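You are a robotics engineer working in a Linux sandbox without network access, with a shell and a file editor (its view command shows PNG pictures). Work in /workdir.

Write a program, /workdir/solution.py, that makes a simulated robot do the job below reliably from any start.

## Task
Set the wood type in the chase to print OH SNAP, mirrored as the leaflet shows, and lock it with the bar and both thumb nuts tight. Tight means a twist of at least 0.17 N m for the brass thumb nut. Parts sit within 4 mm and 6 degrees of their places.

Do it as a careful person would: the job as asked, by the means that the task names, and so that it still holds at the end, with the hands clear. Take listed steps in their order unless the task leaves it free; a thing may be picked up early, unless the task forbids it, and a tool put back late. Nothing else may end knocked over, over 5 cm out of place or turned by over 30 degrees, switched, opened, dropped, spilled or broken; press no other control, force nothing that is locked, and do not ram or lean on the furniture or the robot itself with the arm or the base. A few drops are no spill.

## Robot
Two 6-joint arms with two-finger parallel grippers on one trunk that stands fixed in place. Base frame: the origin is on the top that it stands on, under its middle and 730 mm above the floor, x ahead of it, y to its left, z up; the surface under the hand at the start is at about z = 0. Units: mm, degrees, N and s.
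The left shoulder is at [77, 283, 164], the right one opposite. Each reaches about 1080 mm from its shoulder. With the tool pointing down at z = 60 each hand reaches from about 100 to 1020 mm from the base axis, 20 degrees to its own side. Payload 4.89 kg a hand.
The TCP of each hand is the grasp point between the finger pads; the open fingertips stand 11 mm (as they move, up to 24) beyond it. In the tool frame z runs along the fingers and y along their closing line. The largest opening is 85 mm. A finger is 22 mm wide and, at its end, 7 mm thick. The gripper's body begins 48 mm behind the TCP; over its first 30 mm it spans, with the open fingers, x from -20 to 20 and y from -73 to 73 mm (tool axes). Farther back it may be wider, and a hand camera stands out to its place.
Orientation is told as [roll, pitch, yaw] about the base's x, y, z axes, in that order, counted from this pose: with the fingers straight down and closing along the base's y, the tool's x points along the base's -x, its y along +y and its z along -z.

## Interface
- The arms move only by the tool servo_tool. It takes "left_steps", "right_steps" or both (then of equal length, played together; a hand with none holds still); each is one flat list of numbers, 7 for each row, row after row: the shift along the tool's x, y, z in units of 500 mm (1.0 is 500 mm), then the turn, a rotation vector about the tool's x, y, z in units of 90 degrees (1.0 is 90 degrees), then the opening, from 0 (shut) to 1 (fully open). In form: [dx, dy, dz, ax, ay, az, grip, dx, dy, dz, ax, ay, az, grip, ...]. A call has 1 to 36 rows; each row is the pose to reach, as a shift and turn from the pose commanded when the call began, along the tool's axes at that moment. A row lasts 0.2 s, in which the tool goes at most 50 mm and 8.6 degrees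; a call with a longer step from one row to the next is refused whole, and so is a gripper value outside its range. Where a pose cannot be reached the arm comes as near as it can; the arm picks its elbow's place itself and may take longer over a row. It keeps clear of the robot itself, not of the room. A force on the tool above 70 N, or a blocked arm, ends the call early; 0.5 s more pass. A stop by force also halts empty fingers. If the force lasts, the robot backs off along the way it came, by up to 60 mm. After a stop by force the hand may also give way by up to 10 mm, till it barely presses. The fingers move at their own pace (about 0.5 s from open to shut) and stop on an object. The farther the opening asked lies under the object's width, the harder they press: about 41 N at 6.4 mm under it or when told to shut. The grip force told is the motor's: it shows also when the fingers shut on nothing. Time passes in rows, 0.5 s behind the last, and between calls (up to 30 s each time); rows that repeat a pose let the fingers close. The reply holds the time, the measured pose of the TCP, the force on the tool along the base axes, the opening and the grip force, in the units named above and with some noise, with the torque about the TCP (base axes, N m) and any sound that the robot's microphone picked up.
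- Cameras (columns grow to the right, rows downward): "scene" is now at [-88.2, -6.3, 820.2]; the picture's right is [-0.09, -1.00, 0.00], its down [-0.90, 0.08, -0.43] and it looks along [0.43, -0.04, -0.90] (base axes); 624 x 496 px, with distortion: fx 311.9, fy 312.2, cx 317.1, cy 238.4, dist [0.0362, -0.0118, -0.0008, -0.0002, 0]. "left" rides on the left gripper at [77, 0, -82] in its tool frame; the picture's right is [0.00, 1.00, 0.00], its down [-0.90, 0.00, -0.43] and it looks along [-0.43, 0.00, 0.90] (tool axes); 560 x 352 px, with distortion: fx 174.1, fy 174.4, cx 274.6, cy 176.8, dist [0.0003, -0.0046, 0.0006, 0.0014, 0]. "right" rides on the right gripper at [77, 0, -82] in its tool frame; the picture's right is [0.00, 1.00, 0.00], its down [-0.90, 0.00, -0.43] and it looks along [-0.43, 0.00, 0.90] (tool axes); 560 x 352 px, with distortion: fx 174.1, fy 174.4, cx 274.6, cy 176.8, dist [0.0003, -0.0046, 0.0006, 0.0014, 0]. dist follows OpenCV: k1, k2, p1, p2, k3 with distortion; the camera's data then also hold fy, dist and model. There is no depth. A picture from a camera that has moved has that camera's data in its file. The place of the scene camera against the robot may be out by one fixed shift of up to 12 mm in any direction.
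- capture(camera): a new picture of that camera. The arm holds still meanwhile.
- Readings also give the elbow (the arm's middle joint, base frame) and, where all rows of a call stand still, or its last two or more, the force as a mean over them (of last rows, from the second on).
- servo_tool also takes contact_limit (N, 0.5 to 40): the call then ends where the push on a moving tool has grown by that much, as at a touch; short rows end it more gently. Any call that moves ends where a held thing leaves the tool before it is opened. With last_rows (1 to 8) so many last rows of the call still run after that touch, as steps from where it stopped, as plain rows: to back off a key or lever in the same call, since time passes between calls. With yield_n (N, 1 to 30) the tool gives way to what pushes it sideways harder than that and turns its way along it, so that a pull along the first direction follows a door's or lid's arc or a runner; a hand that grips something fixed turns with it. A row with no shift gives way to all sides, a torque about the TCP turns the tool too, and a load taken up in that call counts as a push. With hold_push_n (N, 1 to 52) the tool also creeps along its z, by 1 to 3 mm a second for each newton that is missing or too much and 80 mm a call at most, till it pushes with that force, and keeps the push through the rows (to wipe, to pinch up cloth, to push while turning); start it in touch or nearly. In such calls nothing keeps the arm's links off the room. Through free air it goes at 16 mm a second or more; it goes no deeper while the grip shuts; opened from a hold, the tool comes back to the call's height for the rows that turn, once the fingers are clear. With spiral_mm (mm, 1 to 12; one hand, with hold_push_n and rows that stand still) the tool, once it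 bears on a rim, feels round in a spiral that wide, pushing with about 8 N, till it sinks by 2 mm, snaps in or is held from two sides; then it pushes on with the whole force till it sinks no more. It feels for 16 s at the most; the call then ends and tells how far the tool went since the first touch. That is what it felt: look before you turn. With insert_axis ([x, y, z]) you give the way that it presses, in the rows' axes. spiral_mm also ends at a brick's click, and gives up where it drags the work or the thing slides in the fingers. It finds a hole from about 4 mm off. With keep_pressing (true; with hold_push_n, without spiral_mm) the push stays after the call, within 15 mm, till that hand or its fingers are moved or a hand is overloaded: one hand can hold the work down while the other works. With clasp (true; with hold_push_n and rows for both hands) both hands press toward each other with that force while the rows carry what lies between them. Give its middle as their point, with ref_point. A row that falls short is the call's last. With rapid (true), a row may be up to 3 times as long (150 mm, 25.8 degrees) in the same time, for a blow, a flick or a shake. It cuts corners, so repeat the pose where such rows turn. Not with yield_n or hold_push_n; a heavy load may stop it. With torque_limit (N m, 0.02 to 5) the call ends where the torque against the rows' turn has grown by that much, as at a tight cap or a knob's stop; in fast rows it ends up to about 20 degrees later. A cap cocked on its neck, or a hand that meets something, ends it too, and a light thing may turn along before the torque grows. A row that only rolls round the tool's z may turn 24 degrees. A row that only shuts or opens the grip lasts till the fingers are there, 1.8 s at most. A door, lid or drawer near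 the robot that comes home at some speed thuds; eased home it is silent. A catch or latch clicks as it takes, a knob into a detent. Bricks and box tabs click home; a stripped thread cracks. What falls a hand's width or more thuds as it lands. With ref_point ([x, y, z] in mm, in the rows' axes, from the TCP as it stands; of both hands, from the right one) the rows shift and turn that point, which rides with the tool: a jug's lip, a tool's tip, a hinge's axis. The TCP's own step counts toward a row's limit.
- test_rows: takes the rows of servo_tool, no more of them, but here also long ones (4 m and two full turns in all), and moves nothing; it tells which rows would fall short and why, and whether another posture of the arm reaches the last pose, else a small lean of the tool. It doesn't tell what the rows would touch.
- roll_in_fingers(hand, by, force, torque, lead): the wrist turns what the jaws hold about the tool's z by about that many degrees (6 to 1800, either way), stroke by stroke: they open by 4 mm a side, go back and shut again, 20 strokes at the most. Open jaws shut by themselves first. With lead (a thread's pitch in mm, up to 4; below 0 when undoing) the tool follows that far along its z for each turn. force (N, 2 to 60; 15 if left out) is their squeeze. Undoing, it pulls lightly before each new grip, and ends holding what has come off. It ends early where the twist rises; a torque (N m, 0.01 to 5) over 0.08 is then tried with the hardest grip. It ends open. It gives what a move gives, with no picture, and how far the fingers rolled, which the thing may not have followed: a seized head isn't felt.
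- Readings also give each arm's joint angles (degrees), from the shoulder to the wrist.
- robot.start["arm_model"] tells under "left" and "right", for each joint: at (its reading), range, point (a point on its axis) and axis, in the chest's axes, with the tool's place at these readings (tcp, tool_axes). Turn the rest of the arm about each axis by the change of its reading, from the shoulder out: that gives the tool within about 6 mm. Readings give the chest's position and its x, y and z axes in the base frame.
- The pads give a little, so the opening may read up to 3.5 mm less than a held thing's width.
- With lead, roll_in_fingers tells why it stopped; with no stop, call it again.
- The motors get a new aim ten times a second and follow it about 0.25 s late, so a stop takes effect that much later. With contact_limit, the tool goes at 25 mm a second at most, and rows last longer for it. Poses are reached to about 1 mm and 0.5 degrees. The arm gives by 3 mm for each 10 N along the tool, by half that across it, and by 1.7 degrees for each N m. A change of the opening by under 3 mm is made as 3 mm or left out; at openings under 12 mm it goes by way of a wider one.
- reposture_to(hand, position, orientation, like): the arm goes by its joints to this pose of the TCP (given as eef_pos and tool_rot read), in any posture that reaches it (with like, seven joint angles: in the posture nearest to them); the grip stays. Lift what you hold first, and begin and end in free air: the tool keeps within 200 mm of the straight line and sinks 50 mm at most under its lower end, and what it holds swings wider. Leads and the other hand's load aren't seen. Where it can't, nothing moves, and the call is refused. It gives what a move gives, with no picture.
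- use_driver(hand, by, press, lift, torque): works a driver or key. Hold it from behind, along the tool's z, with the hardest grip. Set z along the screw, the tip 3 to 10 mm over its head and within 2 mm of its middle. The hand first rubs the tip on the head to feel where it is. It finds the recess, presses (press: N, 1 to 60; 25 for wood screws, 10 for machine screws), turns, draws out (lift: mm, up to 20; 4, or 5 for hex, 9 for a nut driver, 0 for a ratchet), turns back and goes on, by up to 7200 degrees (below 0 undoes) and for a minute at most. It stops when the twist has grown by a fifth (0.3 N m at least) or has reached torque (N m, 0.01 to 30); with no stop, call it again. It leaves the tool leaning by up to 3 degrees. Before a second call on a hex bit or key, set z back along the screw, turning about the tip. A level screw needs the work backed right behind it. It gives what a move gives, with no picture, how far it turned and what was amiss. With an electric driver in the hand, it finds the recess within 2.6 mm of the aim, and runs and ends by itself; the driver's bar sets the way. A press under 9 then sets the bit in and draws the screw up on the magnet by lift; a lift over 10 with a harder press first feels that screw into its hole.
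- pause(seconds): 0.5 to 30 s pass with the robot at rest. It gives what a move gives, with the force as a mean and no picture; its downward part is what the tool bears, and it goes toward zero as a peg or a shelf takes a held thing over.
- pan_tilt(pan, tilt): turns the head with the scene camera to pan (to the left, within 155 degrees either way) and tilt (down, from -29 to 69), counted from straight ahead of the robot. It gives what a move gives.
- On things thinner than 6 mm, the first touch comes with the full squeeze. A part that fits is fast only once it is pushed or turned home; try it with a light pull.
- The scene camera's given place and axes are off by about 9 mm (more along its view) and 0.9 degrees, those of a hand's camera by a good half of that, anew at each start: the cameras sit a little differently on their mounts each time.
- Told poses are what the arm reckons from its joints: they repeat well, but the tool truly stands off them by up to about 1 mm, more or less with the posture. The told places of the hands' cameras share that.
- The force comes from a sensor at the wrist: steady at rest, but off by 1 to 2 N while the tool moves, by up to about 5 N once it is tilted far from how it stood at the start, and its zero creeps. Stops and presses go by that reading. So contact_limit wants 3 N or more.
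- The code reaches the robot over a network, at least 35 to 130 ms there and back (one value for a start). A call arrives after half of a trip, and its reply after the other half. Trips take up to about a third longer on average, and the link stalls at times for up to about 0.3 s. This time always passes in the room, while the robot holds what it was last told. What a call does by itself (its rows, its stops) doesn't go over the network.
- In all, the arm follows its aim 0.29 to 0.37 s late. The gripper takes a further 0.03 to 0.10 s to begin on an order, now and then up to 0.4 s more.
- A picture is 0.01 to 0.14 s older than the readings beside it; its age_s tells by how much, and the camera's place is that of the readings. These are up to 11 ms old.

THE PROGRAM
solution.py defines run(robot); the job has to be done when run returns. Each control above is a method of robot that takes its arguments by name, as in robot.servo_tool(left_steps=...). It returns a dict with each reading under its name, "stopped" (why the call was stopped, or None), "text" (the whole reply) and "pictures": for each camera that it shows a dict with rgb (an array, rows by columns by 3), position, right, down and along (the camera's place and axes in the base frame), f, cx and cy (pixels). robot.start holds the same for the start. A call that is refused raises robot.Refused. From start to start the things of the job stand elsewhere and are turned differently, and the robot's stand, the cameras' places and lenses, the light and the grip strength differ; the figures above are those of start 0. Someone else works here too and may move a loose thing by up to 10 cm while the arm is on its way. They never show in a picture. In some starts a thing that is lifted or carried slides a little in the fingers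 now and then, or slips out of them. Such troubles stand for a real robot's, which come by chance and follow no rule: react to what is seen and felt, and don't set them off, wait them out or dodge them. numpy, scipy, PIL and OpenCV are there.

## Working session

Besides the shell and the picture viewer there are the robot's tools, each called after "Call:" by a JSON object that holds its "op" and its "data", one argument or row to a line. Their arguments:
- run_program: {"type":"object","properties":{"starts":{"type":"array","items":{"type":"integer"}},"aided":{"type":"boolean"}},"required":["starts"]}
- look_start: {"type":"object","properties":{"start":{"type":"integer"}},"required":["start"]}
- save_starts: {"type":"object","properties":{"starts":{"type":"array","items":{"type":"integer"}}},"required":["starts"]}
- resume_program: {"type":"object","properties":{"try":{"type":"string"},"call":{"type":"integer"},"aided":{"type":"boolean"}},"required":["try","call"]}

Start 0 reads:
clock: 0.0
left_eef_pos: [653.7, 356.4, 266.3]
left_tool_rot: [0.0, 0.0, 0.0]
left_force: [0.0, 0.0, 0.0]
left_torque: [0.0, 0.0, 0.0]
left_finger_gap: 85.3
left_grip_force: 0.1
left_joint angles: [-6.9, 13.1, 0.0, 87.2, 100.2, 90.0, -6.9]
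left_elbow: [155.9, 425.2, 577.8]
right_eef_pos: [535.1, -168.2, 331.9]
right_tool_rot: [0.0, 0.0, 0.0]
right_force: [0.0, 0.0, 0.0]
right_torque: [0.0, 0.0, 0.0]
right_finger_gap: 85.3
right_grip_force: 0.0
right_joint angles: [13.5, 3.9, 0.0, 88.1, 92.1, 90.0, 13.5]
right_elbow: [86.8, -406.0, 588.2]
chest position: [0.0, -0.1, 163.8]
chest axes: [[1.0, 0.0, 0.0], [0.0, 1.0, 0.0], [0.0, 0.0, 1.0]]
head pan, tilt: [-5.0, 64.4]
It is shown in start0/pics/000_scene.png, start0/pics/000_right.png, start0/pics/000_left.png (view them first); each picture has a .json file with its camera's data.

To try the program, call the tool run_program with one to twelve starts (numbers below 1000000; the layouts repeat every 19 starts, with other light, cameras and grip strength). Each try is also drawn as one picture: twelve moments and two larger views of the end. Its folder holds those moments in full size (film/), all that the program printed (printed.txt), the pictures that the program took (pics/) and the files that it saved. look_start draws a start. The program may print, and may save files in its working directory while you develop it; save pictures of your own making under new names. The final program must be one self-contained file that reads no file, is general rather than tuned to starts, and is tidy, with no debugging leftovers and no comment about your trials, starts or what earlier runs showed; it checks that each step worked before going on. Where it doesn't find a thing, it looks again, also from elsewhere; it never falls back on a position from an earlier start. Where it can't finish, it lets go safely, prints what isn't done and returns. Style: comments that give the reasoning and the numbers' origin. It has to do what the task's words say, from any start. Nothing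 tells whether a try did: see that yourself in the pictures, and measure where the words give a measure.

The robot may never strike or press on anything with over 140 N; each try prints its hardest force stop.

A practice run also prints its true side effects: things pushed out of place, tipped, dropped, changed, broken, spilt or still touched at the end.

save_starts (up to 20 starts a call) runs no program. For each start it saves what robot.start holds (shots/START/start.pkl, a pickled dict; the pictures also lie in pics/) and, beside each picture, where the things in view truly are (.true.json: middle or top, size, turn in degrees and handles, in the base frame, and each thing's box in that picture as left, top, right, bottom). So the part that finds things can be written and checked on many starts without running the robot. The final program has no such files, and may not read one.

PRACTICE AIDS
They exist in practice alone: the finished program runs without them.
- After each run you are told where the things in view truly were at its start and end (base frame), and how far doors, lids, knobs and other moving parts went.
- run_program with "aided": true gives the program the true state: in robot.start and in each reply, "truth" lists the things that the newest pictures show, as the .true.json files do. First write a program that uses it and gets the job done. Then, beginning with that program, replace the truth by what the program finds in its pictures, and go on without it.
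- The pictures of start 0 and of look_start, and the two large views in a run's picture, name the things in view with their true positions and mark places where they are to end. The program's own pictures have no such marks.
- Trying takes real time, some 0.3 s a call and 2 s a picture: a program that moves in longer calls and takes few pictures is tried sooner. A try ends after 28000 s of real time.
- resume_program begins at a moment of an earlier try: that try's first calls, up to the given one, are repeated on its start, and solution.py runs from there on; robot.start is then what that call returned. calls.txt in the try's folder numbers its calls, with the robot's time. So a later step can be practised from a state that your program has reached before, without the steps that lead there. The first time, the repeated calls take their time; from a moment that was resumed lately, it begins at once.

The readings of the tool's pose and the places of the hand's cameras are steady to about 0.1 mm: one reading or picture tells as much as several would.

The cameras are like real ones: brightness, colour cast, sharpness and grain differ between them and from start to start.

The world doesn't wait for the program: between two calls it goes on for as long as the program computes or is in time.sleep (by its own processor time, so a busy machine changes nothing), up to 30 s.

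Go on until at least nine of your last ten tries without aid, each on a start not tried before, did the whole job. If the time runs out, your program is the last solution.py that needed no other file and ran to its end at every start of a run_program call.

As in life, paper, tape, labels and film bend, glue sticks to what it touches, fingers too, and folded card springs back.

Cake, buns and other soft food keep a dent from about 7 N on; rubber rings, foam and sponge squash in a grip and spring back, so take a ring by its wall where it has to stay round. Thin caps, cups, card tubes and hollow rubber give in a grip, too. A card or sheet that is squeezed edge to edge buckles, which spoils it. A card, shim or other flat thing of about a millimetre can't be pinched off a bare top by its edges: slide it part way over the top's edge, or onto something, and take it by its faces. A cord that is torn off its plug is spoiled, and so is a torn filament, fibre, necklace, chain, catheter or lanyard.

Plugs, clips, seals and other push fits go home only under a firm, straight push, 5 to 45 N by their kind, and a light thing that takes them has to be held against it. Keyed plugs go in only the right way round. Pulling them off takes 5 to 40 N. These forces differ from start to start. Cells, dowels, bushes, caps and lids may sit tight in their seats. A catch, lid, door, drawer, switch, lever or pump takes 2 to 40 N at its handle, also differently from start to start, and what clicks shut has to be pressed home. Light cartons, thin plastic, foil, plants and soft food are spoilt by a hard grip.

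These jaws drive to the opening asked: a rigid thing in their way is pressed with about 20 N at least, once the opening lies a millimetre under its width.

```bash
cd /workdir; ls -laR . | head -50; cat start0/pics/*.json; nproc; python3 -V; pip list 2>/dev/null | head -50
```

```text
.:
total 16
drwxr-xr-x  4 agent agent 4096 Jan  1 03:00 .
drwxr-xr-x 22 root  root  4096 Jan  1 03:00 ..
drwxr-xr-x  2 agent agent 4096 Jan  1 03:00 pics
drwxr-xr-x  3 agent agent 4096 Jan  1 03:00 start0

./pics:
total 8
drwxr-xr-x 2 agent agent 4096 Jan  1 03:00 .
drwxr-xr-x 4 agent agent 4096 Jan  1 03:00 ..

./start0:
total 12
drwxr-xr-x 3 agent agent 4096 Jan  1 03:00 .
drwxr-xr-x 4 agent agent 4096 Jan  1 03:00 ..
drwxr-xr-x 2 agent agent 4096 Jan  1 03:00 pics

./start0/pics:
total 1024
drwxr-xr-x 2 agent agent   4096 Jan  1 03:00 .
drwxr-xr-x 3 agent agent   4096 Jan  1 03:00 ..
-rw-r--r-- 1 agent agent    267 Jan  1  1970 000_left.json
-rw-r--r-- 1 agent agent 250359 Jan  1  1970 000_left.png
-rw-r--r-- 1 agent agent    272 Jan  1  1970 000_right.json
-rw-r--r-- 1 agent agent 306623 Jan  1  1970 000_right.png
-rw-r--r-- 1 agent agent    274 Jan  1  1970 000_scene.json
-rw-r--r-- 1 agent agent 463732 Jan  1  1970 000_scene.png
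{"position": [576.4, 355.7, 347.9], "right": [0.001, 1.0, -0.0029], "down": [0.902, 0.0004, 0.4316], "along": [0.4316, -0.003, -0.902], "f": 174.1, "cx": 274.6, "cy": 176.8, "fy": 174.4, "dist": [0.0003, -0.0046, 0.0006, 0.0014, 0], "model": "radial", "age_s": 0.083}{"position": [457.9, -169.1, 414.0], "right": [0.0006, 1.0, -0.0021], "down": [0.9021, 0.0003, 0.4315], "along": [0.4315, -0.0022, -0.9021], "f": 174.1, "cx": 274.6, "cy": 176.8, "fy": 174.4, "dist": [0.0003, -0.0046, 0.0006, 0.0014, 0], "model": "radial", "age_s": 0.097}{"position": [-88.2, -6.3, 820.2], "right": [-0.0865, -0.9963, 0.0], "down": [-0.8987, 0.078, -0.4316], "along": [0.4299, -0.0373, -0.9021], "f": 311.9, "cx": 317.1, "cy": 238.4, "fy": 312.2, "dist": [0.0362, -0.0118, -0.0008, -0.0002, 0], "model": "radial", "age_s": 0.095}2
Python 3.13.15
```

View /workdir/start0/pics/000_scene.png

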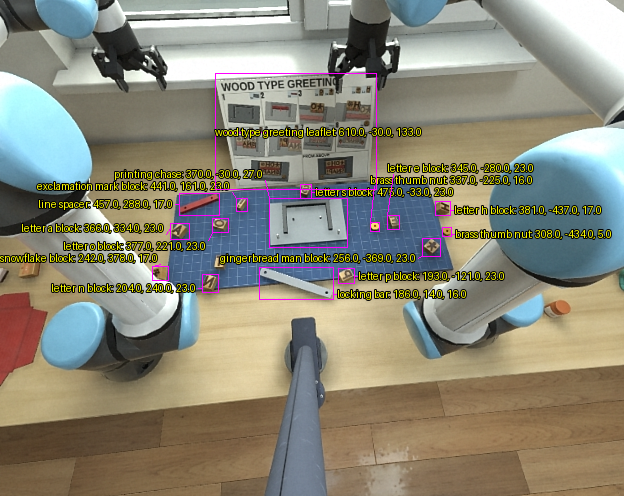

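View /workdir/start0/pics/000_right.png

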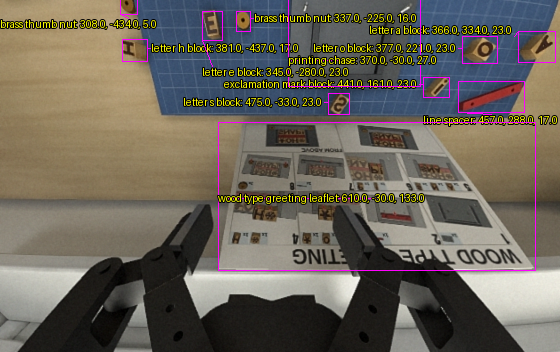

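View /workdir/start0/pics/000_left.png

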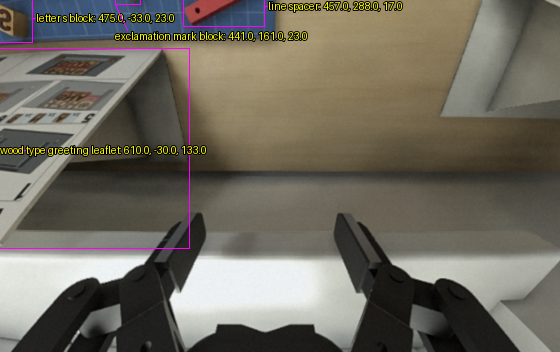

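Call:
{"op": "save_starts", "data": {
  "starts": [0,1,2,3,4,5,6,7,8,9,10,11,12,13,14,15,16,17,18]
}}

```text
shots/0: start.pkl, pics/000_scene.true.json, pics/000_right.true.json, pics/000_left.true.json
shots/1: start.pkl, pics/000_scene.true.json, pics/000_right.true.json, pics/000_left.true.json
shots/2: start.pkl, pics/000_scene.true.json, pics/000_right.true.json, pics/000_left.true.json
shots/3: start.pkl, pics/000_scene.true.json, pics/000_right.true.json, pics/000_left.true.json
shots/4: start.pkl, pics/000_scene.true.json, pics/000_right.true.json, pics/000_left.true.json
shots/5: start.pkl, pics/000_scene.true.json, pics/000_right.true.json, pics/000_left.true.json
shots/6: start.pkl, pics/000_scene.true.json, pics/000_right.true.json, pics/000_left.true.json
shots/7: start.pkl, pics/000_scene.true.json, pics/000_right.true.json, pics/000_left.true.json
shots/8: start.pkl, pics/000_scene.true.json, pics/000_right.true.json, pics/000_left.true.json
shots/9: start.pkl, pics/000_scene.true.json, pics/000_right.true.json, pics/000_left.true.json
shots/10: start.pkl, pics/000_scene.true.json, pics/000_right.true.json, pics/000_left.true.json
shots/11: start.pkl, pics/000_scene.true.json, pics/000_right.true.json, pics/000_left.true.json
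shots/12: start.pkl, pics/000_scene.true.json, pics/000_right.true.json, pics/000_left.true.json
shots/13: start.pkl, pics/000_scene.true.json, pics/000_right.true.json, pics/000_left.true.json
shots/14: start.pkl, pics/000_scene.true.json, pics/000_right.true.json, pics/000_left.true.json
shots/15: start.pkl, pics/000_scene.true.json, pics/000_right.true.json, pics/000_left.true.json
shots/16: start.pkl, pics/000_scene.true.json, pics/000_right.true.json, pics/000_left.true.json
shots/17: start.pkl, pics/000_scene.true.json, pics/000_right.true.json, pics/000_left.true.json
shots/18: start.pkl, pics/000_scene.true.json, pics/000_right.true.json, pics/000_left.true.json
```

```bash
cd /workdir; python3 -c "
import numpy, scipy, cv2, PIL
print(numpy.__version__, scipy.__version__, cv2.__version__, PIL.__version__)
import importlib
for m in ['torch','sklearn','matplotlib','skimage','numba','mujoco']:
    try:
        importlib.import_module(m); print(m,'ok')
    except Exception as e: print(m,'no')
"; free -g; which gcc g++ cc; fc-list | head -30
```

```text
2.3.5 1.16.1 4.12.0 12.3.0
torch no
sklearn no
matplotlib no
skimage no
numba no
mujoco ok
               total        used        free      shared  buff/cache   available
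Mem:               3           0           3           0           0           3
Swap:              0           0           0which: no gcc in (/usr/local/sbin:/usr/local/bin:/usr/sbin:/usr/bin:/sbin:/bin)
which: no g++ in (/usr/local/sbin:/usr/local/bin:/usr/sbin:/usr/bin:/sbin:/bin)
which: no cc in (/usr/local/sbin:/usr/local/bin:/usr/sbin:/usr/bin:/sbin:/bin)
bash: fc-list: command not found
```

```bash
cd /workdir; ls -R shots/0; cat shots/0/pics/000_scene.true.json; echo; python3 -c "
import pickle
s=pickle.load(open('shots/0/start.pkl','rb'))
for k,v in s.items():
    if k=='pictures':
        for c,p in v.items(): print(c,{kk:(vv if kk!='rgb' else vv.shape) for kk,vv in p.items()})
    else: print(k,repr(v))
"
```

```text
shots/0:
pics
start.pkl

shots/0/pics:
000_left.json
000_left.png
000_left.true.json
000_right.json
000_right.png
000_right.true.json
000_scene.json
000_scene.png
000_scene.true.json
{"time_s": 0.0, "things": [{"name": "gingerbread man block", "centre": [256.0, -369.0, 23.0], "size": [30.0, 34.0, 23.0], "yaw": -141.0, "tilt": 0, "foot_top_z": [11.0, 34.0], "box": [422, 238, 440, 256]}, {"name": "letter o block", "centre": [377.0, 221.0, 23.0], "size": [26.0, 34.0, 23.0], "yaw": 159.0, "tilt": 0, "foot_top_z": [11.0, 34.0], "box": [212, 218, 228, 232]}, {"name": "letter h block", "centre": [381.0, -437.0, 17.0], "size": [25.0, 34.0, 23.0], "yaw": 167.0, "tilt": 24, "foot_top_z": [0.0, 35.0], "box": [435, 201, 450, 215]}, {"name": "snowflake block", "centre": [242.0, 378.0, 17.0], "size": [32.0, 34.0, 23.0], "yaw": -90.0, "tilt": 22, "foot_top_z": [0.0, 33.0], "box": [152, 266, 168, 280]}, {"name": "letter s block", "centre": [475.0, -33.0, 23.0], "size": [23.0, 34.0, 23.0], "yaw": -118.0, "tilt": 0, "foot_top_z": [11.0, 34.0], "box": [300, 184, 311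, 198]}, {"name": "letter n block", "centre": [204.0, 240.0, 23.0], "size": [26.0, 34.0, 23.0], "yaw": -110.0, "tilt": 0, "foot_top_z": [11.0, 34.0], "box": [202, 274, 218, 292]}, {"name": "letter a block", "centre": [366.0, 334.0, 23.0], "size": [27.0, 34.0, 23.0], "yaw": -123.0, "tilt": 0, "foot_top_z": [11.0, 34.0], "box": [170, 223, 189, 239]}, {"name": "letter p block", "centre": [193.0, -121.0, 23.0], "size": [24.0, 34.0, 23.0], "yaw": -158.0, "tilt": 0, "foot_top_z": [11.0, 34.0], "box": [338, 268, 354, 283]}, {"name": "exclamation mark block", "centre": [441.0, 161.0, 23.0], "size": [14.0, 34.0, 23.0], "yaw": -122.0, "tilt": 0, "foot_top_z": [11.0, 34.0], "box": [236, 198, 247, 211]}, {"name": "line spacer", "centre": [457.0, 288.0, 17.0], "size": [115.0, 18.0, 12.0], "yaw": 111.0, "tilt": 0, "foot_top_z": [11.0, 23.0], "box": [179, 193, 219, 215]}, {"name": "locking bar", "centre": [186.0, 14.0, 16.0], "size": [200.0, 22.0, 12.0], "yaw": 68.0, "tilt": 12, "foot_top_z": [0.0, 33.0], "box": [259, 267, 333, 299]}, {"name": "brass thumb nut", "centre": [337.0, -225.0, 16.0], "size": [24.0, 24.0, 10.0], "yaw": 18.0, "tilt": 0, "foot_top_z": [11.0, 21.0], "box": [370, 222, 379, 231]}, {"name": "brass thumb nut", "centre": [308.0, -434.0, 5.0], "size": [24.0, 24.0, 10.0], "yaw": 111.0, "tilt": 0, "foot_top_z": [0.0, 10.0], "box": [442, 227, 451, 236]}, {"name": "wood type greeting leaflet", "centre": [610.0, -30.0, 133.0], "size": [420.0, 193.0, 265.0], "yaw": -90.0, "tilt": 0, "foot_top_z": [0.0, 265.0], "box": [215, 73, 376, 189]}, {"name": "printing chase", "centre": [370.0, -30.0, 27.0], "size": [220.0, 140.0, 31.0], "yaw": -90.0, "tilt": 0, "foot_top_z": [11.0, 42.0], "box": [269, 198, 347, 247]}, {"name": "letter e block", "centre": [345.0, -280.0, 23.0], "size":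 [22.0, 34.0, 23.0], "yaw": -83.0, "tilt": 0, "foot_top_z": [11.0, 34.0], "box": [387, 215, 399, 229]}]}
stopped None
text 'clock: 0.0\nleft_eef_pos: [653.7, 356.4, 266.3]\nleft_tool_rot: [0.0, 0.0, 0.0]\nleft_force: [0.0, 0.0, 0.0]\nleft_torque: [0.0, 0.0, 0.0]\nleft_finger_gap: 85.3\nleft_grip_force: 0.1\nleft_joint angles: [-6.9, 13.1, 0.0, 87.2, 100.2, 90.0, -6.9]\nleft_elbow: [155.9, 425.2, 577.8]\nright_eef_pos: [535.1, -168.2, 331.9]\nright_tool_rot: [0.0, 0.0, 0.0]\nright_force: [0.0, 0.0, 0.0]\nright_torque: [0.0, 0.0, 0.0]\nright_finger_gap: 85.3\nright_grip_force: 0.0\nright_joint angles: [13.5, 3.9, 0.0, 88.1, 92.1, 90.0, 13.5]\nright_elbow: [86.8, -406.0, 588.2]\nchest position: [0.0, -0.1, 163.8]\nchest axes: [[1.0, 0.0, 0.0], [0.0, 1.0, 0.0], [0.0, 0.0, 1.0]]\nhead pan, tilt: [-5.0, 64.4]'
clock 0.0
left_eef_pos [653.7, 356.4, 266.3]
left_tool_rot [0.0, 0.0, 0.0]
left_force [0.0, 0.0, 0.0]
left_torque [0.0, 0.0, 0.0]
left_finger_gap 85.3
left_grip_force 0.1
left_joint angles [-6.9, 13.1, 0.0, 87.2, 100.2, 90.0, -6.9]
left_elbow [155.9, 425.2, 577.8]
right_eef_pos [535.1, -168.2, 331.9]
right_tool_rot [0.0, 0.0, 0.0]
right_force [0.0, 0.0, 0.0]
right_torque [0.0, 0.0, 0.0]
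right_finger_gap 85.3
right_grip_force 0.0
right_joint angles [13.5, 3.9, 0.0, 88.1, 92.1, 90.0, 13.5]
right_elbow [86.8, -406.0, 588.2]
chest position [0.0, -0.1, 163.8]
chest axes [[1.0, 0.0, 0.0], [0.0, 1.0, 0.0], [0.0, 0.0, 1.0]]
head pan, tilt [-5.0, 64.4]
scene {'position': array([-88.2,  -6.3, 820.2]), 'right': array([-0.0865, -0.9963,  0.    ]), 'down': array([-0.8987,  0.078 , -0.4316]), 'along': array([ 0.4299, -0.0373, -0.9021]), 'f': 311.9, 'cx': 317.1, 'cy': 238.4, 'fy': 312.2, 'dist': array([ 0.0362, -0.0118, -0.0008, -0.0002,  0.    ]), 'model': 'radial', 'age_s': 0.095, 'rgb': (496, 624, 3)}
right {'position': array([ 457.9, -169.1,  414. ]), 'right': array([ 6.0e-04,  1.0e+00, -2.1e-03]), 'down': array([9.021e-01, 3.000e-04, 4.315e-01]), 'along': array([ 0.4315, -0.0022, -0.9021]), 'f': 174.1, 'cx': 274.6, 'cy': 176.8, 'fy': 174.4, 'dist': array([ 0.0003, -0.0046,  0.0006,  0.0014,  0.    ]), 'model': 'radial', 'age_s': 0.097, 'rgb': (352, 560, 3)}
left {'position': array([576.4, 355.7, 347.9]), 'right': array([ 0.001 ,  1.    , -0.0029]), 'down': array([9.020e-01, 4.000e-04, 4.316e-01]), 'along': array([ 0.4316, -0.003 , -0.902 ]), 'f': 174.1, 'cx': 274.6, 'cy': 176.8, 'fy': 174.4, 'dist': array([ 0.0003, -0.0046,  0.0006,  0.0014,  0.    ]), 'model': 'radial', 'age_s': 0.083, 'rgb': (352, 560, 3)}
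arm_model {'left': {'at': [-6.86, 13.07, 0.0, 87.17, 100.22, 89.95, -6.88], 'range': [[-170.0, 170.0], [-95.0, 112.0], [0.0, 0.0], [2.0, 164.0], [-66.0, 273.0], [-170.0, 170.0], [-175.0, 175.0]], 'point': [[60.0, 420.0, 0.0], [76.5, 283.0, 0.0], [76.5, 283.0, 0.0], [156.2, 424.5, 414.0], [539.2, 470.6, 344.4], [554.4, 344.5, 344.4], [653.7, 356.4, 244.4]], 'axis': [[0.0, 0.0, -1.0], [-0.1194, 0.9928, 0.0], [0.0, 0.0, 0.0], [-0.1194, 0.9928, 0.0], [0.1194, -0.9928, 0.0], [0.9928, 0.1194, -0.0002], [0.0001, 0.0008, 1.0]], 'slides': [False, False, False, False, False, False, False], 'tcp': [653.7, 356.3, 102.3], 'tool_axes': [[-1.0, 0.0004, 0.0001], [0.0004, 1.0, -0.0008], [-0.0001, -0.0008, -1.0]]}, 'right': {'at': [13.49, 3.92, 0.0, 88.13, 92.06, 90.0, 13.48], 'range': [[-170.0, 170.0], [-95.0, 112.0], [0.0, 0.0], [2.0, 164.0], [-66.0, 273.0], [-170.0, 170.0], [-175.0, 175.0]], 'point': [[60.0, -420.0, 0.0], [27.8, -285.8, 0.0], [27.8, -285.8, 0.0], [86.6, -406.4, 424.0], [467.6, -315.0, 410.0], [437.9, -191.5, 410.0], [535.2, -168.2, 310.0]], 'axis': [[0.0, 0.0, 1.0], [-0.2333, 0.9724, 0.0], [0.0, 0.0, 0.0], [-0.2333, 0.9724, 0.0], [0.2333, -0.9724, 0.0], [-0.9724, -0.2333, -0.0001], [0.0, 0.0001, -1.0]], 'slides': [False, False, False, False, False, False, False], 'tcp': [535.2, -168.2, 168.0], 'tool_axes': [[-1.0, -0.0002, 0.0], [-0.0002, 1.0, 0.0001], [0.0, 0.0001, -1.0]]}}
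```

View /workdir/shots/0/pics/000_scene.png

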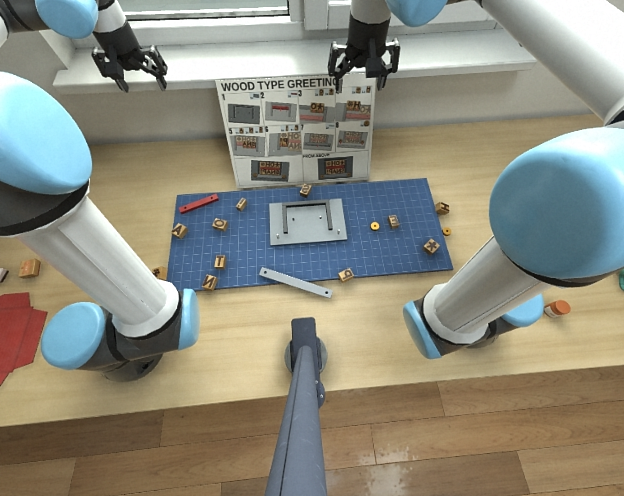

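```bash
cd /workdir; python3 -c "
import json,glob
for s in range(19):
    T={}
    print('== start',s)
    seen=set()
    for c in ['scene','left','right']:
        d=json.load(open(f'shots/{s}/pics/000_{c}.true.json'))
        for t in d['things']:
            k=(t['name'],tuple(t['centre']))
            if k in seen: continue
            seen.add(k)
            if s<3 or 'chase' in t['name'] or 'leaflet' in t['name'] or t['tilt']>0 or t['foot_top_z'][0]<5 or 'bar' in t['name']:
                print('  ',t['name'],t['centre'],t['size'],t['yaw'],t['tilt'],t['foot_top_z'], {k:v for k,v in t.items() if k not in ('name','centre','size','yaw','tilt','foot_top_z','box')} or '')
    print('  n=',len(seen))
"
```

```text
== start 0
   gingerbread man block [256.0, -369.0, 23.0] [30.0, 34.0, 23.0] -141.0 0 [11.0, 34.0] 
   letter o block [377.0, 221.0, 23.0] [26.0, 34.0, 23.0] 159.0 0 [11.0, 34.0] 
   letter h block [381.0, -437.0, 17.0] [25.0, 34.0, 23.0] 167.0 24 [0.0, 35.0] 
   snowflake block [242.0, 378.0, 17.0] [32.0, 34.0, 23.0] -90.0 22 [0.0, 33.0] 
   letter s block [475.0, -33.0, 23.0] [23.0, 34.0, 23.0] -118.0 0 [11.0, 34.0] 
   letter n block [204.0, 240.0, 23.0] [26.0, 34.0, 23.0] -110.0 0 [11.0, 34.0] 
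   letter a block [366.0, 334.0, 23.0] [27.0, 34.0, 23.0] -123.0 0 [11.0, 34.0] 
   letter p block [193.0, -121.0, 23.0] [24.0, 34.0, 23.0] -158.0 0 [11.0, 34.0] 
   exclamation mark block [441.0, 161.0, 23.0] [14.0, 34.0, 23.0] -122.0 0 [11.0, 34.0] 
   line spacer [457.0, 288.0, 17.0] [115.0, 18.0, 12.0] 111.0 0 [11.0, 23.0] 
   locking bar [186.0, 14.0, 16.0] [200.0, 22.0, 12.0] 68.0 12 [0.0, 33.0] 
   brass thumb nut [337.0, -225.0, 16.0] [24.0, 24.0, 10.0] 18.0 0 [11.0, 21.0] 
   brass thumb nut [308.0, -434.0, 5.0] [24.0, 24.0, 10.0] 111.0 0 [0.0, 10.0] 
   wood type greeting leaflet [610.0, -30.0, 133.0] [420.0, 193.0, 265.0] -90.0 0 [0.0, 265.0] 
   printing chase [370.0, -30.0, 27.0] [220.0, 140.0, 31.0] -90.0 0 [11.0, 42.0] 
   letter e block [345.0, -280.0, 23.0] [22.0, 34.0, 23.0] -83.0 0 [11.0, 34.0] 
  n= 16
== start 1
   gingerbread man block [179.0, -69.0, 19.0] [30.0, 34.0, 23.0] 79.0 25 [0.0, 38.0] 
   letter o block [294.0, 253.0, 23.0] [26.0, 34.0, 23.0] 38.0 0 [11.0, 34.0] 
   letter h block [526.0, -179.0, 13.0] [25.0, 34.0, 23.0] 101.0 90 [0.0, 25.0] 
   snowflake block [219.0, 365.0, 23.0] [32.0, 34.0, 23.0] 179.0 0 [11.0, 34.0] 
   letter s block [482.0, 53.0, 23.0] [23.0, 34.0, 23.0] -88.0 0 [11.0, 34.0] 
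   letter n block [151.0, 257.0, 12.0] [26.0, 34.0, 23.0] 107.0 0 [0.0, 23.0] 
   letter a block [300.0, 449.0, 23.0] [27.0, 34.0, 23.0] -80.0 0 [11.0, 34.0] 
   letter p block [214.0, -272.0, 23.0] [24.0, 34.0, 23.0] -21.0 0 [11.0, 34.0] 
   exclamation mark block [474.0, 138.0, 23.0] [14.0, 34.0, 23.0] 157.0 0 [11.0, 34.0] 
   line spacer [402.0, 437.0, 17.0] [115.0, 18.0, 12.0] -119.0 0 [11.0, 23.0] 
   locking bar [265.0, 47.0, 17.0] [200.0, 22.0, 12.0] -87.0 0 [11.0, 23.0] 
   brass thumb nut [476.0, -1.0, 16.0] [24.0, 24.0, 10.0] 12.0 0 [11.0, 21.0] 
   brass thumb nut [386.0, -285.0, 16.0] [24.0, 24.0, 10.0] -160.0 0 [11.0, 21.0] 
   wood type greeting leaflet [610.0, 70.0, 133.0] [420.0, 193.0, 265.0] -90.0 0 [0.0, 265.0] 
   printing chase [370.0, 70.0, 27.0] [220.0, 140.0, 31.0] -90.0 0 [11.0, 42.0] 
   blue project board [345.0, 70.0, 6.0] [780.0, 310.0, 11.0] -90.0 0 [0.0, 11.0] 
  n= 16
== start 2
   gingerbread man block [191.0, -101.0, 23.0] [30.0, 34.0, 23.0] 113.0 0 [11.0, 34.0] 
   letter o block [485.0, 347.0, 23.0] [26.0, 34.0, 23.0] 69.0 0 [11.0, 34.0] 
   letter h block [404.0, -398.0, 13.0] [25.0, 34.0, 23.0] 115.0 90 [0.0, 25.0] 
   snowflake block [167.0, 284.0, 17.0] [32.0, 34.0, 23.0] 92.0 90 [0.0, 34.0] 
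   letter s block [476.0, -84.0, 23.0] [23.0, 34.0, 23.0] 156.0 0 [11.0, 34.0] 
   letter a block [327.0, 257.0, 23.0] [27.0, 34.0, 23.0] 105.0 0 [11.0, 34.0] 
   letter p block [157.0, -292.0, 12.0] [24.0, 34.0, 23.0] 12.0 90 [0.0, 24.0] 
   exclamation mark block [476.0, -14.0, 23.0] [14.0, 34.0, 23.0] -148.0 0 [11.0, 34.0] 
   line spacer [412.0, 406.0, 17.0] [115.0, 18.0, 12.0] -78.0 0 [11.0, 23.0] 
   locking bar [163.0, 58.0, 6.0] [200.0, 22.0, 12.0] -87.0 0 [0.0, 12.0] 
   brass thumb nut [467.0, -204.0, 16.0] [24.0, 24.0, 10.0] -36.0 0 [11.0, 21.0] 
   brass thumb nut [320.0, -361.0, 16.0] [24.0, 24.0, 10.0] -6.0 0 [11.0, 21.0] 
   wood type greeting leaflet [610.0, 20.0, 133.0] [420.0, 193.0, 265.0] -90.0 0 [0.0, 265.0] 
   letter t block [260.0, 265.0, 23.0] [22.0, 34.0, 23.0] -96.0 0 [11.0, 34.0] 
   printing chase [370.0, 20.0, 27.0] [220.0, 140.0, 31.0] -90.0 0 [11.0, 42.0] 
   letter e block [345.0, -230.0, 23.0] [22.0, 34.0, 23.0] -83.0 0 [11.0, 34.0] 
  n= 16
== start 3
   letter p block [158.0, -289.0, 12.0] [24.0, 34.0, 23.0] 29.0 90 [0.0, 24.0] 
   locking bar [121.0, 9.0, 6.0] [200.0, 22.0, 12.0] 91.0 0 [0.0, 12.0] 
   wood type greeting leaflet [612.0, -84.0, 133.0] [420.0, 193.0, 265.0] -89.0 0 [0.0, 265.0] 
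   printing chase [370.0, -80.0, 27.0] [220.0, 140.0, 31.0] -90.0 0 [11.0, 42.0] 
   blue project board [345.0, -80.0, 6.0] [780.0, 310.0, 11.0] -90.0 0 [0.0, 11.0] 
  n= 16
== start 4
   snowflake block [122.0, 288.0, 17.0] [32.0, 34.0, 23.0] -174.0 23 [0.0, 34.0] 
   locking bar [134.0, -89.0, 16.0] [200.0, 22.0, 12.0] -173.0 6 [0.0, 33.0] 
   wood type greeting leaflet [566.0, 15.0, 133.0] [420.0, 193.0, 265.0] -90.0 0 [0.0, 265.0] 
   printing chase [320.0, 20.0, 27.0] [220.0, 140.0, 31.0] -90.0 0 [11.0, 42.0] 
   blue project board [295.0, 20.0, 6.0] [780.0, 310.0, 11.0] -90.0 0 [0.0, 11.0] 
  n= 16
== start 5
   gingerbread man block [120.0, -20.0, 17.0] [30.0, 34.0, 23.0] -82.0 21 [0.0, 34.0] 
   letter h block [483.0, -300.0, 13.0] [25.0, 34.0, 23.0] 6.0 90 [0.0, 25.0] 
   letter n block [122.0, 269.0, 12.0] [26.0, 34.0, 23.0] -89.0 0 [0.0, 23.0] 
   line spacer [456.0, 330.0, 16.0] [115.0, 18.0, 12.0] 40.0 11 [0.0, 32.0] 
   locking bar [94.0, -138.0, 14.0] [200.0, 22.0, 12.0] 170.0 4 [0.0, 27.0] 
   wood type greeting leaflet [562.0, 13.0, 133.0] [420.0, 193.0, 265.0] -90.0 0 [0.0, 265.0] 
   printing chase [320.0, 20.0, 27.0] [220.0, 140.0, 31.0] -90.0 0 [11.0, 42.0] 
   blue project board [295.0, 20.0, 6.0] [780.0, 310.0, 11.0] -90.0 0 [0.0, 11.0] 
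  n= 16
== start 6
   letter n block [125.0, 19.0, 17.0] [26.0, 34.0, 23.0] -93.0 24 [0.0, 35.0] 
   letter a block [467.0, 331.0, 17.0] [27.0, 34.0, 23.0] -105.0 25 [0.0, 35.0] 
   letter p block [119.0, -34.0, 12.0] [24.0, 34.0, 23.0] 8.0 0 [0.0, 23.0] 
   locking bar [48.0, 225.0, 6.0] [200.0, 22.0, 12.0] -83.0 0 [0.0, 12.0] 
   wood type greeting leaflet [565.0, 40.0, 133.0] [420.0, 193.0, 265.0] -89.0 0 [0.0, 265.0] 
   printing chase [320.0, 20.0, 27.0] [220.0, 140.0, 31.0] -90.0 0 [11.0, 42.0] 
   blue project board [295.0, 20.0, 6.0] [780.0, 310.0, 11.0] -90.0 0 [0.0, 11.0] 
  n= 16
== start 7
   gingerbread man block [175.0, -135.0, 18.0] [30.0, 34.0, 23.0] -104.0 20 [0.0, 36.0] 
   line spacer [521.0, 200.0, 9.0] [115.0, 18.0, 12.0] 86.0 90 [0.0, 18.0] 
   locking bar [181.0, 34.0, 14.0] [200.0, 22.0, 12.0] -96.0 22 [0.0, 27.0] 
   wood type greeting leaflet [610.0, -80.0, 133.0] [420.0, 193.0, 265.0] -90.0 0 [0.0, 265.0] 
   printing chase [370.0, -80.0, 27.0] [220.0, 140.0, 31.0] -90.0 0 [11.0, 42.0] 
  n= 16
== start 8
   snowflake block [172.0, 240.0, 18.0] [32.0, 34.0, 23.0] -64.0 25 [0.0, 36.0] 
   letter n block [180.0, 126.0, 19.0] [26.0, 34.0, 23.0] -30.0 29 [0.0, 39.0] 
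   letter p block [161.0, -141.0, 12.0] [24.0, 34.0, 23.0] -147.0 90 [0.0, 24.0] 
   line spacer [302.0, 323.0, 15.0] [115.0, 18.0, 12.0] 92.0 9 [0.0, 30.0] 
   locking bar [240.0, -80.0, 17.0] [200.0, 22.0, 12.0] -92.0 0 [11.0, 23.0] 
   wood type greeting leaflet [610.0, -80.0, 133.0] [420.0, 193.0, 265.0] -90.0 0 [0.0, 265.0] 
   printing chase [370.0, -80.0, 27.0] [220.0, 140.0, 31.0] -90.0 0 [11.0, 42.0] 
  n= 16
== start 9
   gingerbread man block [172.0, -221.0, 16.0] [30.0, 34.0, 23.0] -174.0 24 [0.0, 33.0] 
   snowflake block [172.0, 8.0, 17.0] [32.0, 34.0, 23.0] 175.0 23 [0.0, 34.0] 
   locking bar [231.0, -170.0, 17.0] [200.0, 22.0, 12.0] 90.0 0 [11.0, 23.0] 
   wood type greeting leaflet [610.0, -130.0, 133.0] [420.0, 193.0, 265.0] -90.0 0 [0.0, 265.0] 
   printing chase [370.0, -130.0, 27.0] [220.0, 140.0, 31.0] -90.0 0 [11.0, 42.0] 
  n= 15
== start 10
   letter n block [190.0, 472.0, 19.0] [26.0, 34.0, 23.0] 39.0 22 [0.0, 37.0] 
   locking bar [118.0, -165.0, 6.0] [200.0, 22.0, 12.0] 88.0 0 [0.0, 12.0] 
   wood type greeting leaflet [560.0, 70.0, 133.0] [420.0, 193.0, 265.0] -90.0 0 [0.0, 265.0] 
   printing chase [320.0, 70.0, 27.0] [220.0, 140.0, 31.0] -90.0 0 [11.0, 42.0] 
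   blue project board [295.0, 70.0, 6.0] [780.0, 310.0, 11.0] -90.0 0 [0.0, 11.0] 
  n= 16
== start 11
   snowflake block [100.0, 206.0, 12.0] [32.0, 34.0, 23.0] 36.0 0 [0.0, 23.0] 
   letter n block [93.0, 130.0, 12.0] [26.0, 34.0, 23.0] -95.0 0 [0.0, 23.0] 
   locking bar [165.0, 67.0, 17.0] [200.0, 22.0, 12.0] -93.0 0 [11.0, 23.0] 
   wood type greeting leaflet [564.0, 70.0, 133.0] [420.0, 193.0, 265.0] -89.0 0 [0.0, 265.0] 
   printing chase [320.0, -30.0, 27.0] [220.0, 140.0, 31.0] -90.0 0 [11.0, 42.0] 
   blue project board [295.0, -30.0, 6.0] [780.0, 310.0, 11.0] -90.0 0 [0.0, 11.0] 
  n= 16
== start 12
   locking bar [265.0, -175.0, 17.0] [200.0, 22.0, 12.0] 93.0 0 [11.0, 23.0] 
   wood type greeting leaflet [610.0, -30.0, 133.0] [420.0, 193.0, 265.0] -90.0 0 [0.0, 265.0] 
   printing chase [370.0, -30.0, 27.0] [220.0, 140.0, 31.0] -90.0 0 [11.0, 42.0] 
   blue project board [345.0, -30.0, 6.0] [780.0, 310.0, 11.0] -90.0 0 [0.0, 11.0] Traceback (most recent call last):
  File "<string>", line 13, in <module>
    if s<3 or 'chase' in t['name'] or 'leaflet' in t['name'] or t['tilt']>0 or t['foot_top_z'][0]<5 or 'bar' in t['name']:
                                                                ~^^^^^^^^
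KeyError: 'tilt'
```

```bash
cd /workdir; mkdir -p v; python3 -c "
from PIL import Image
ims=[Image.open(f'shots/{s}/pics/000_scene.png') for s in range(19)]
for k in range(0,19,6):
    W=Image.new('RGB',(624*3,496*2))
    for i,im in enumerate(ims[k:k+6]): W.paste(im,(624*(i%3),496*(i//3)))
    W.save(f'v/scenes{k}.png')
"
```

```text
(no output)
```

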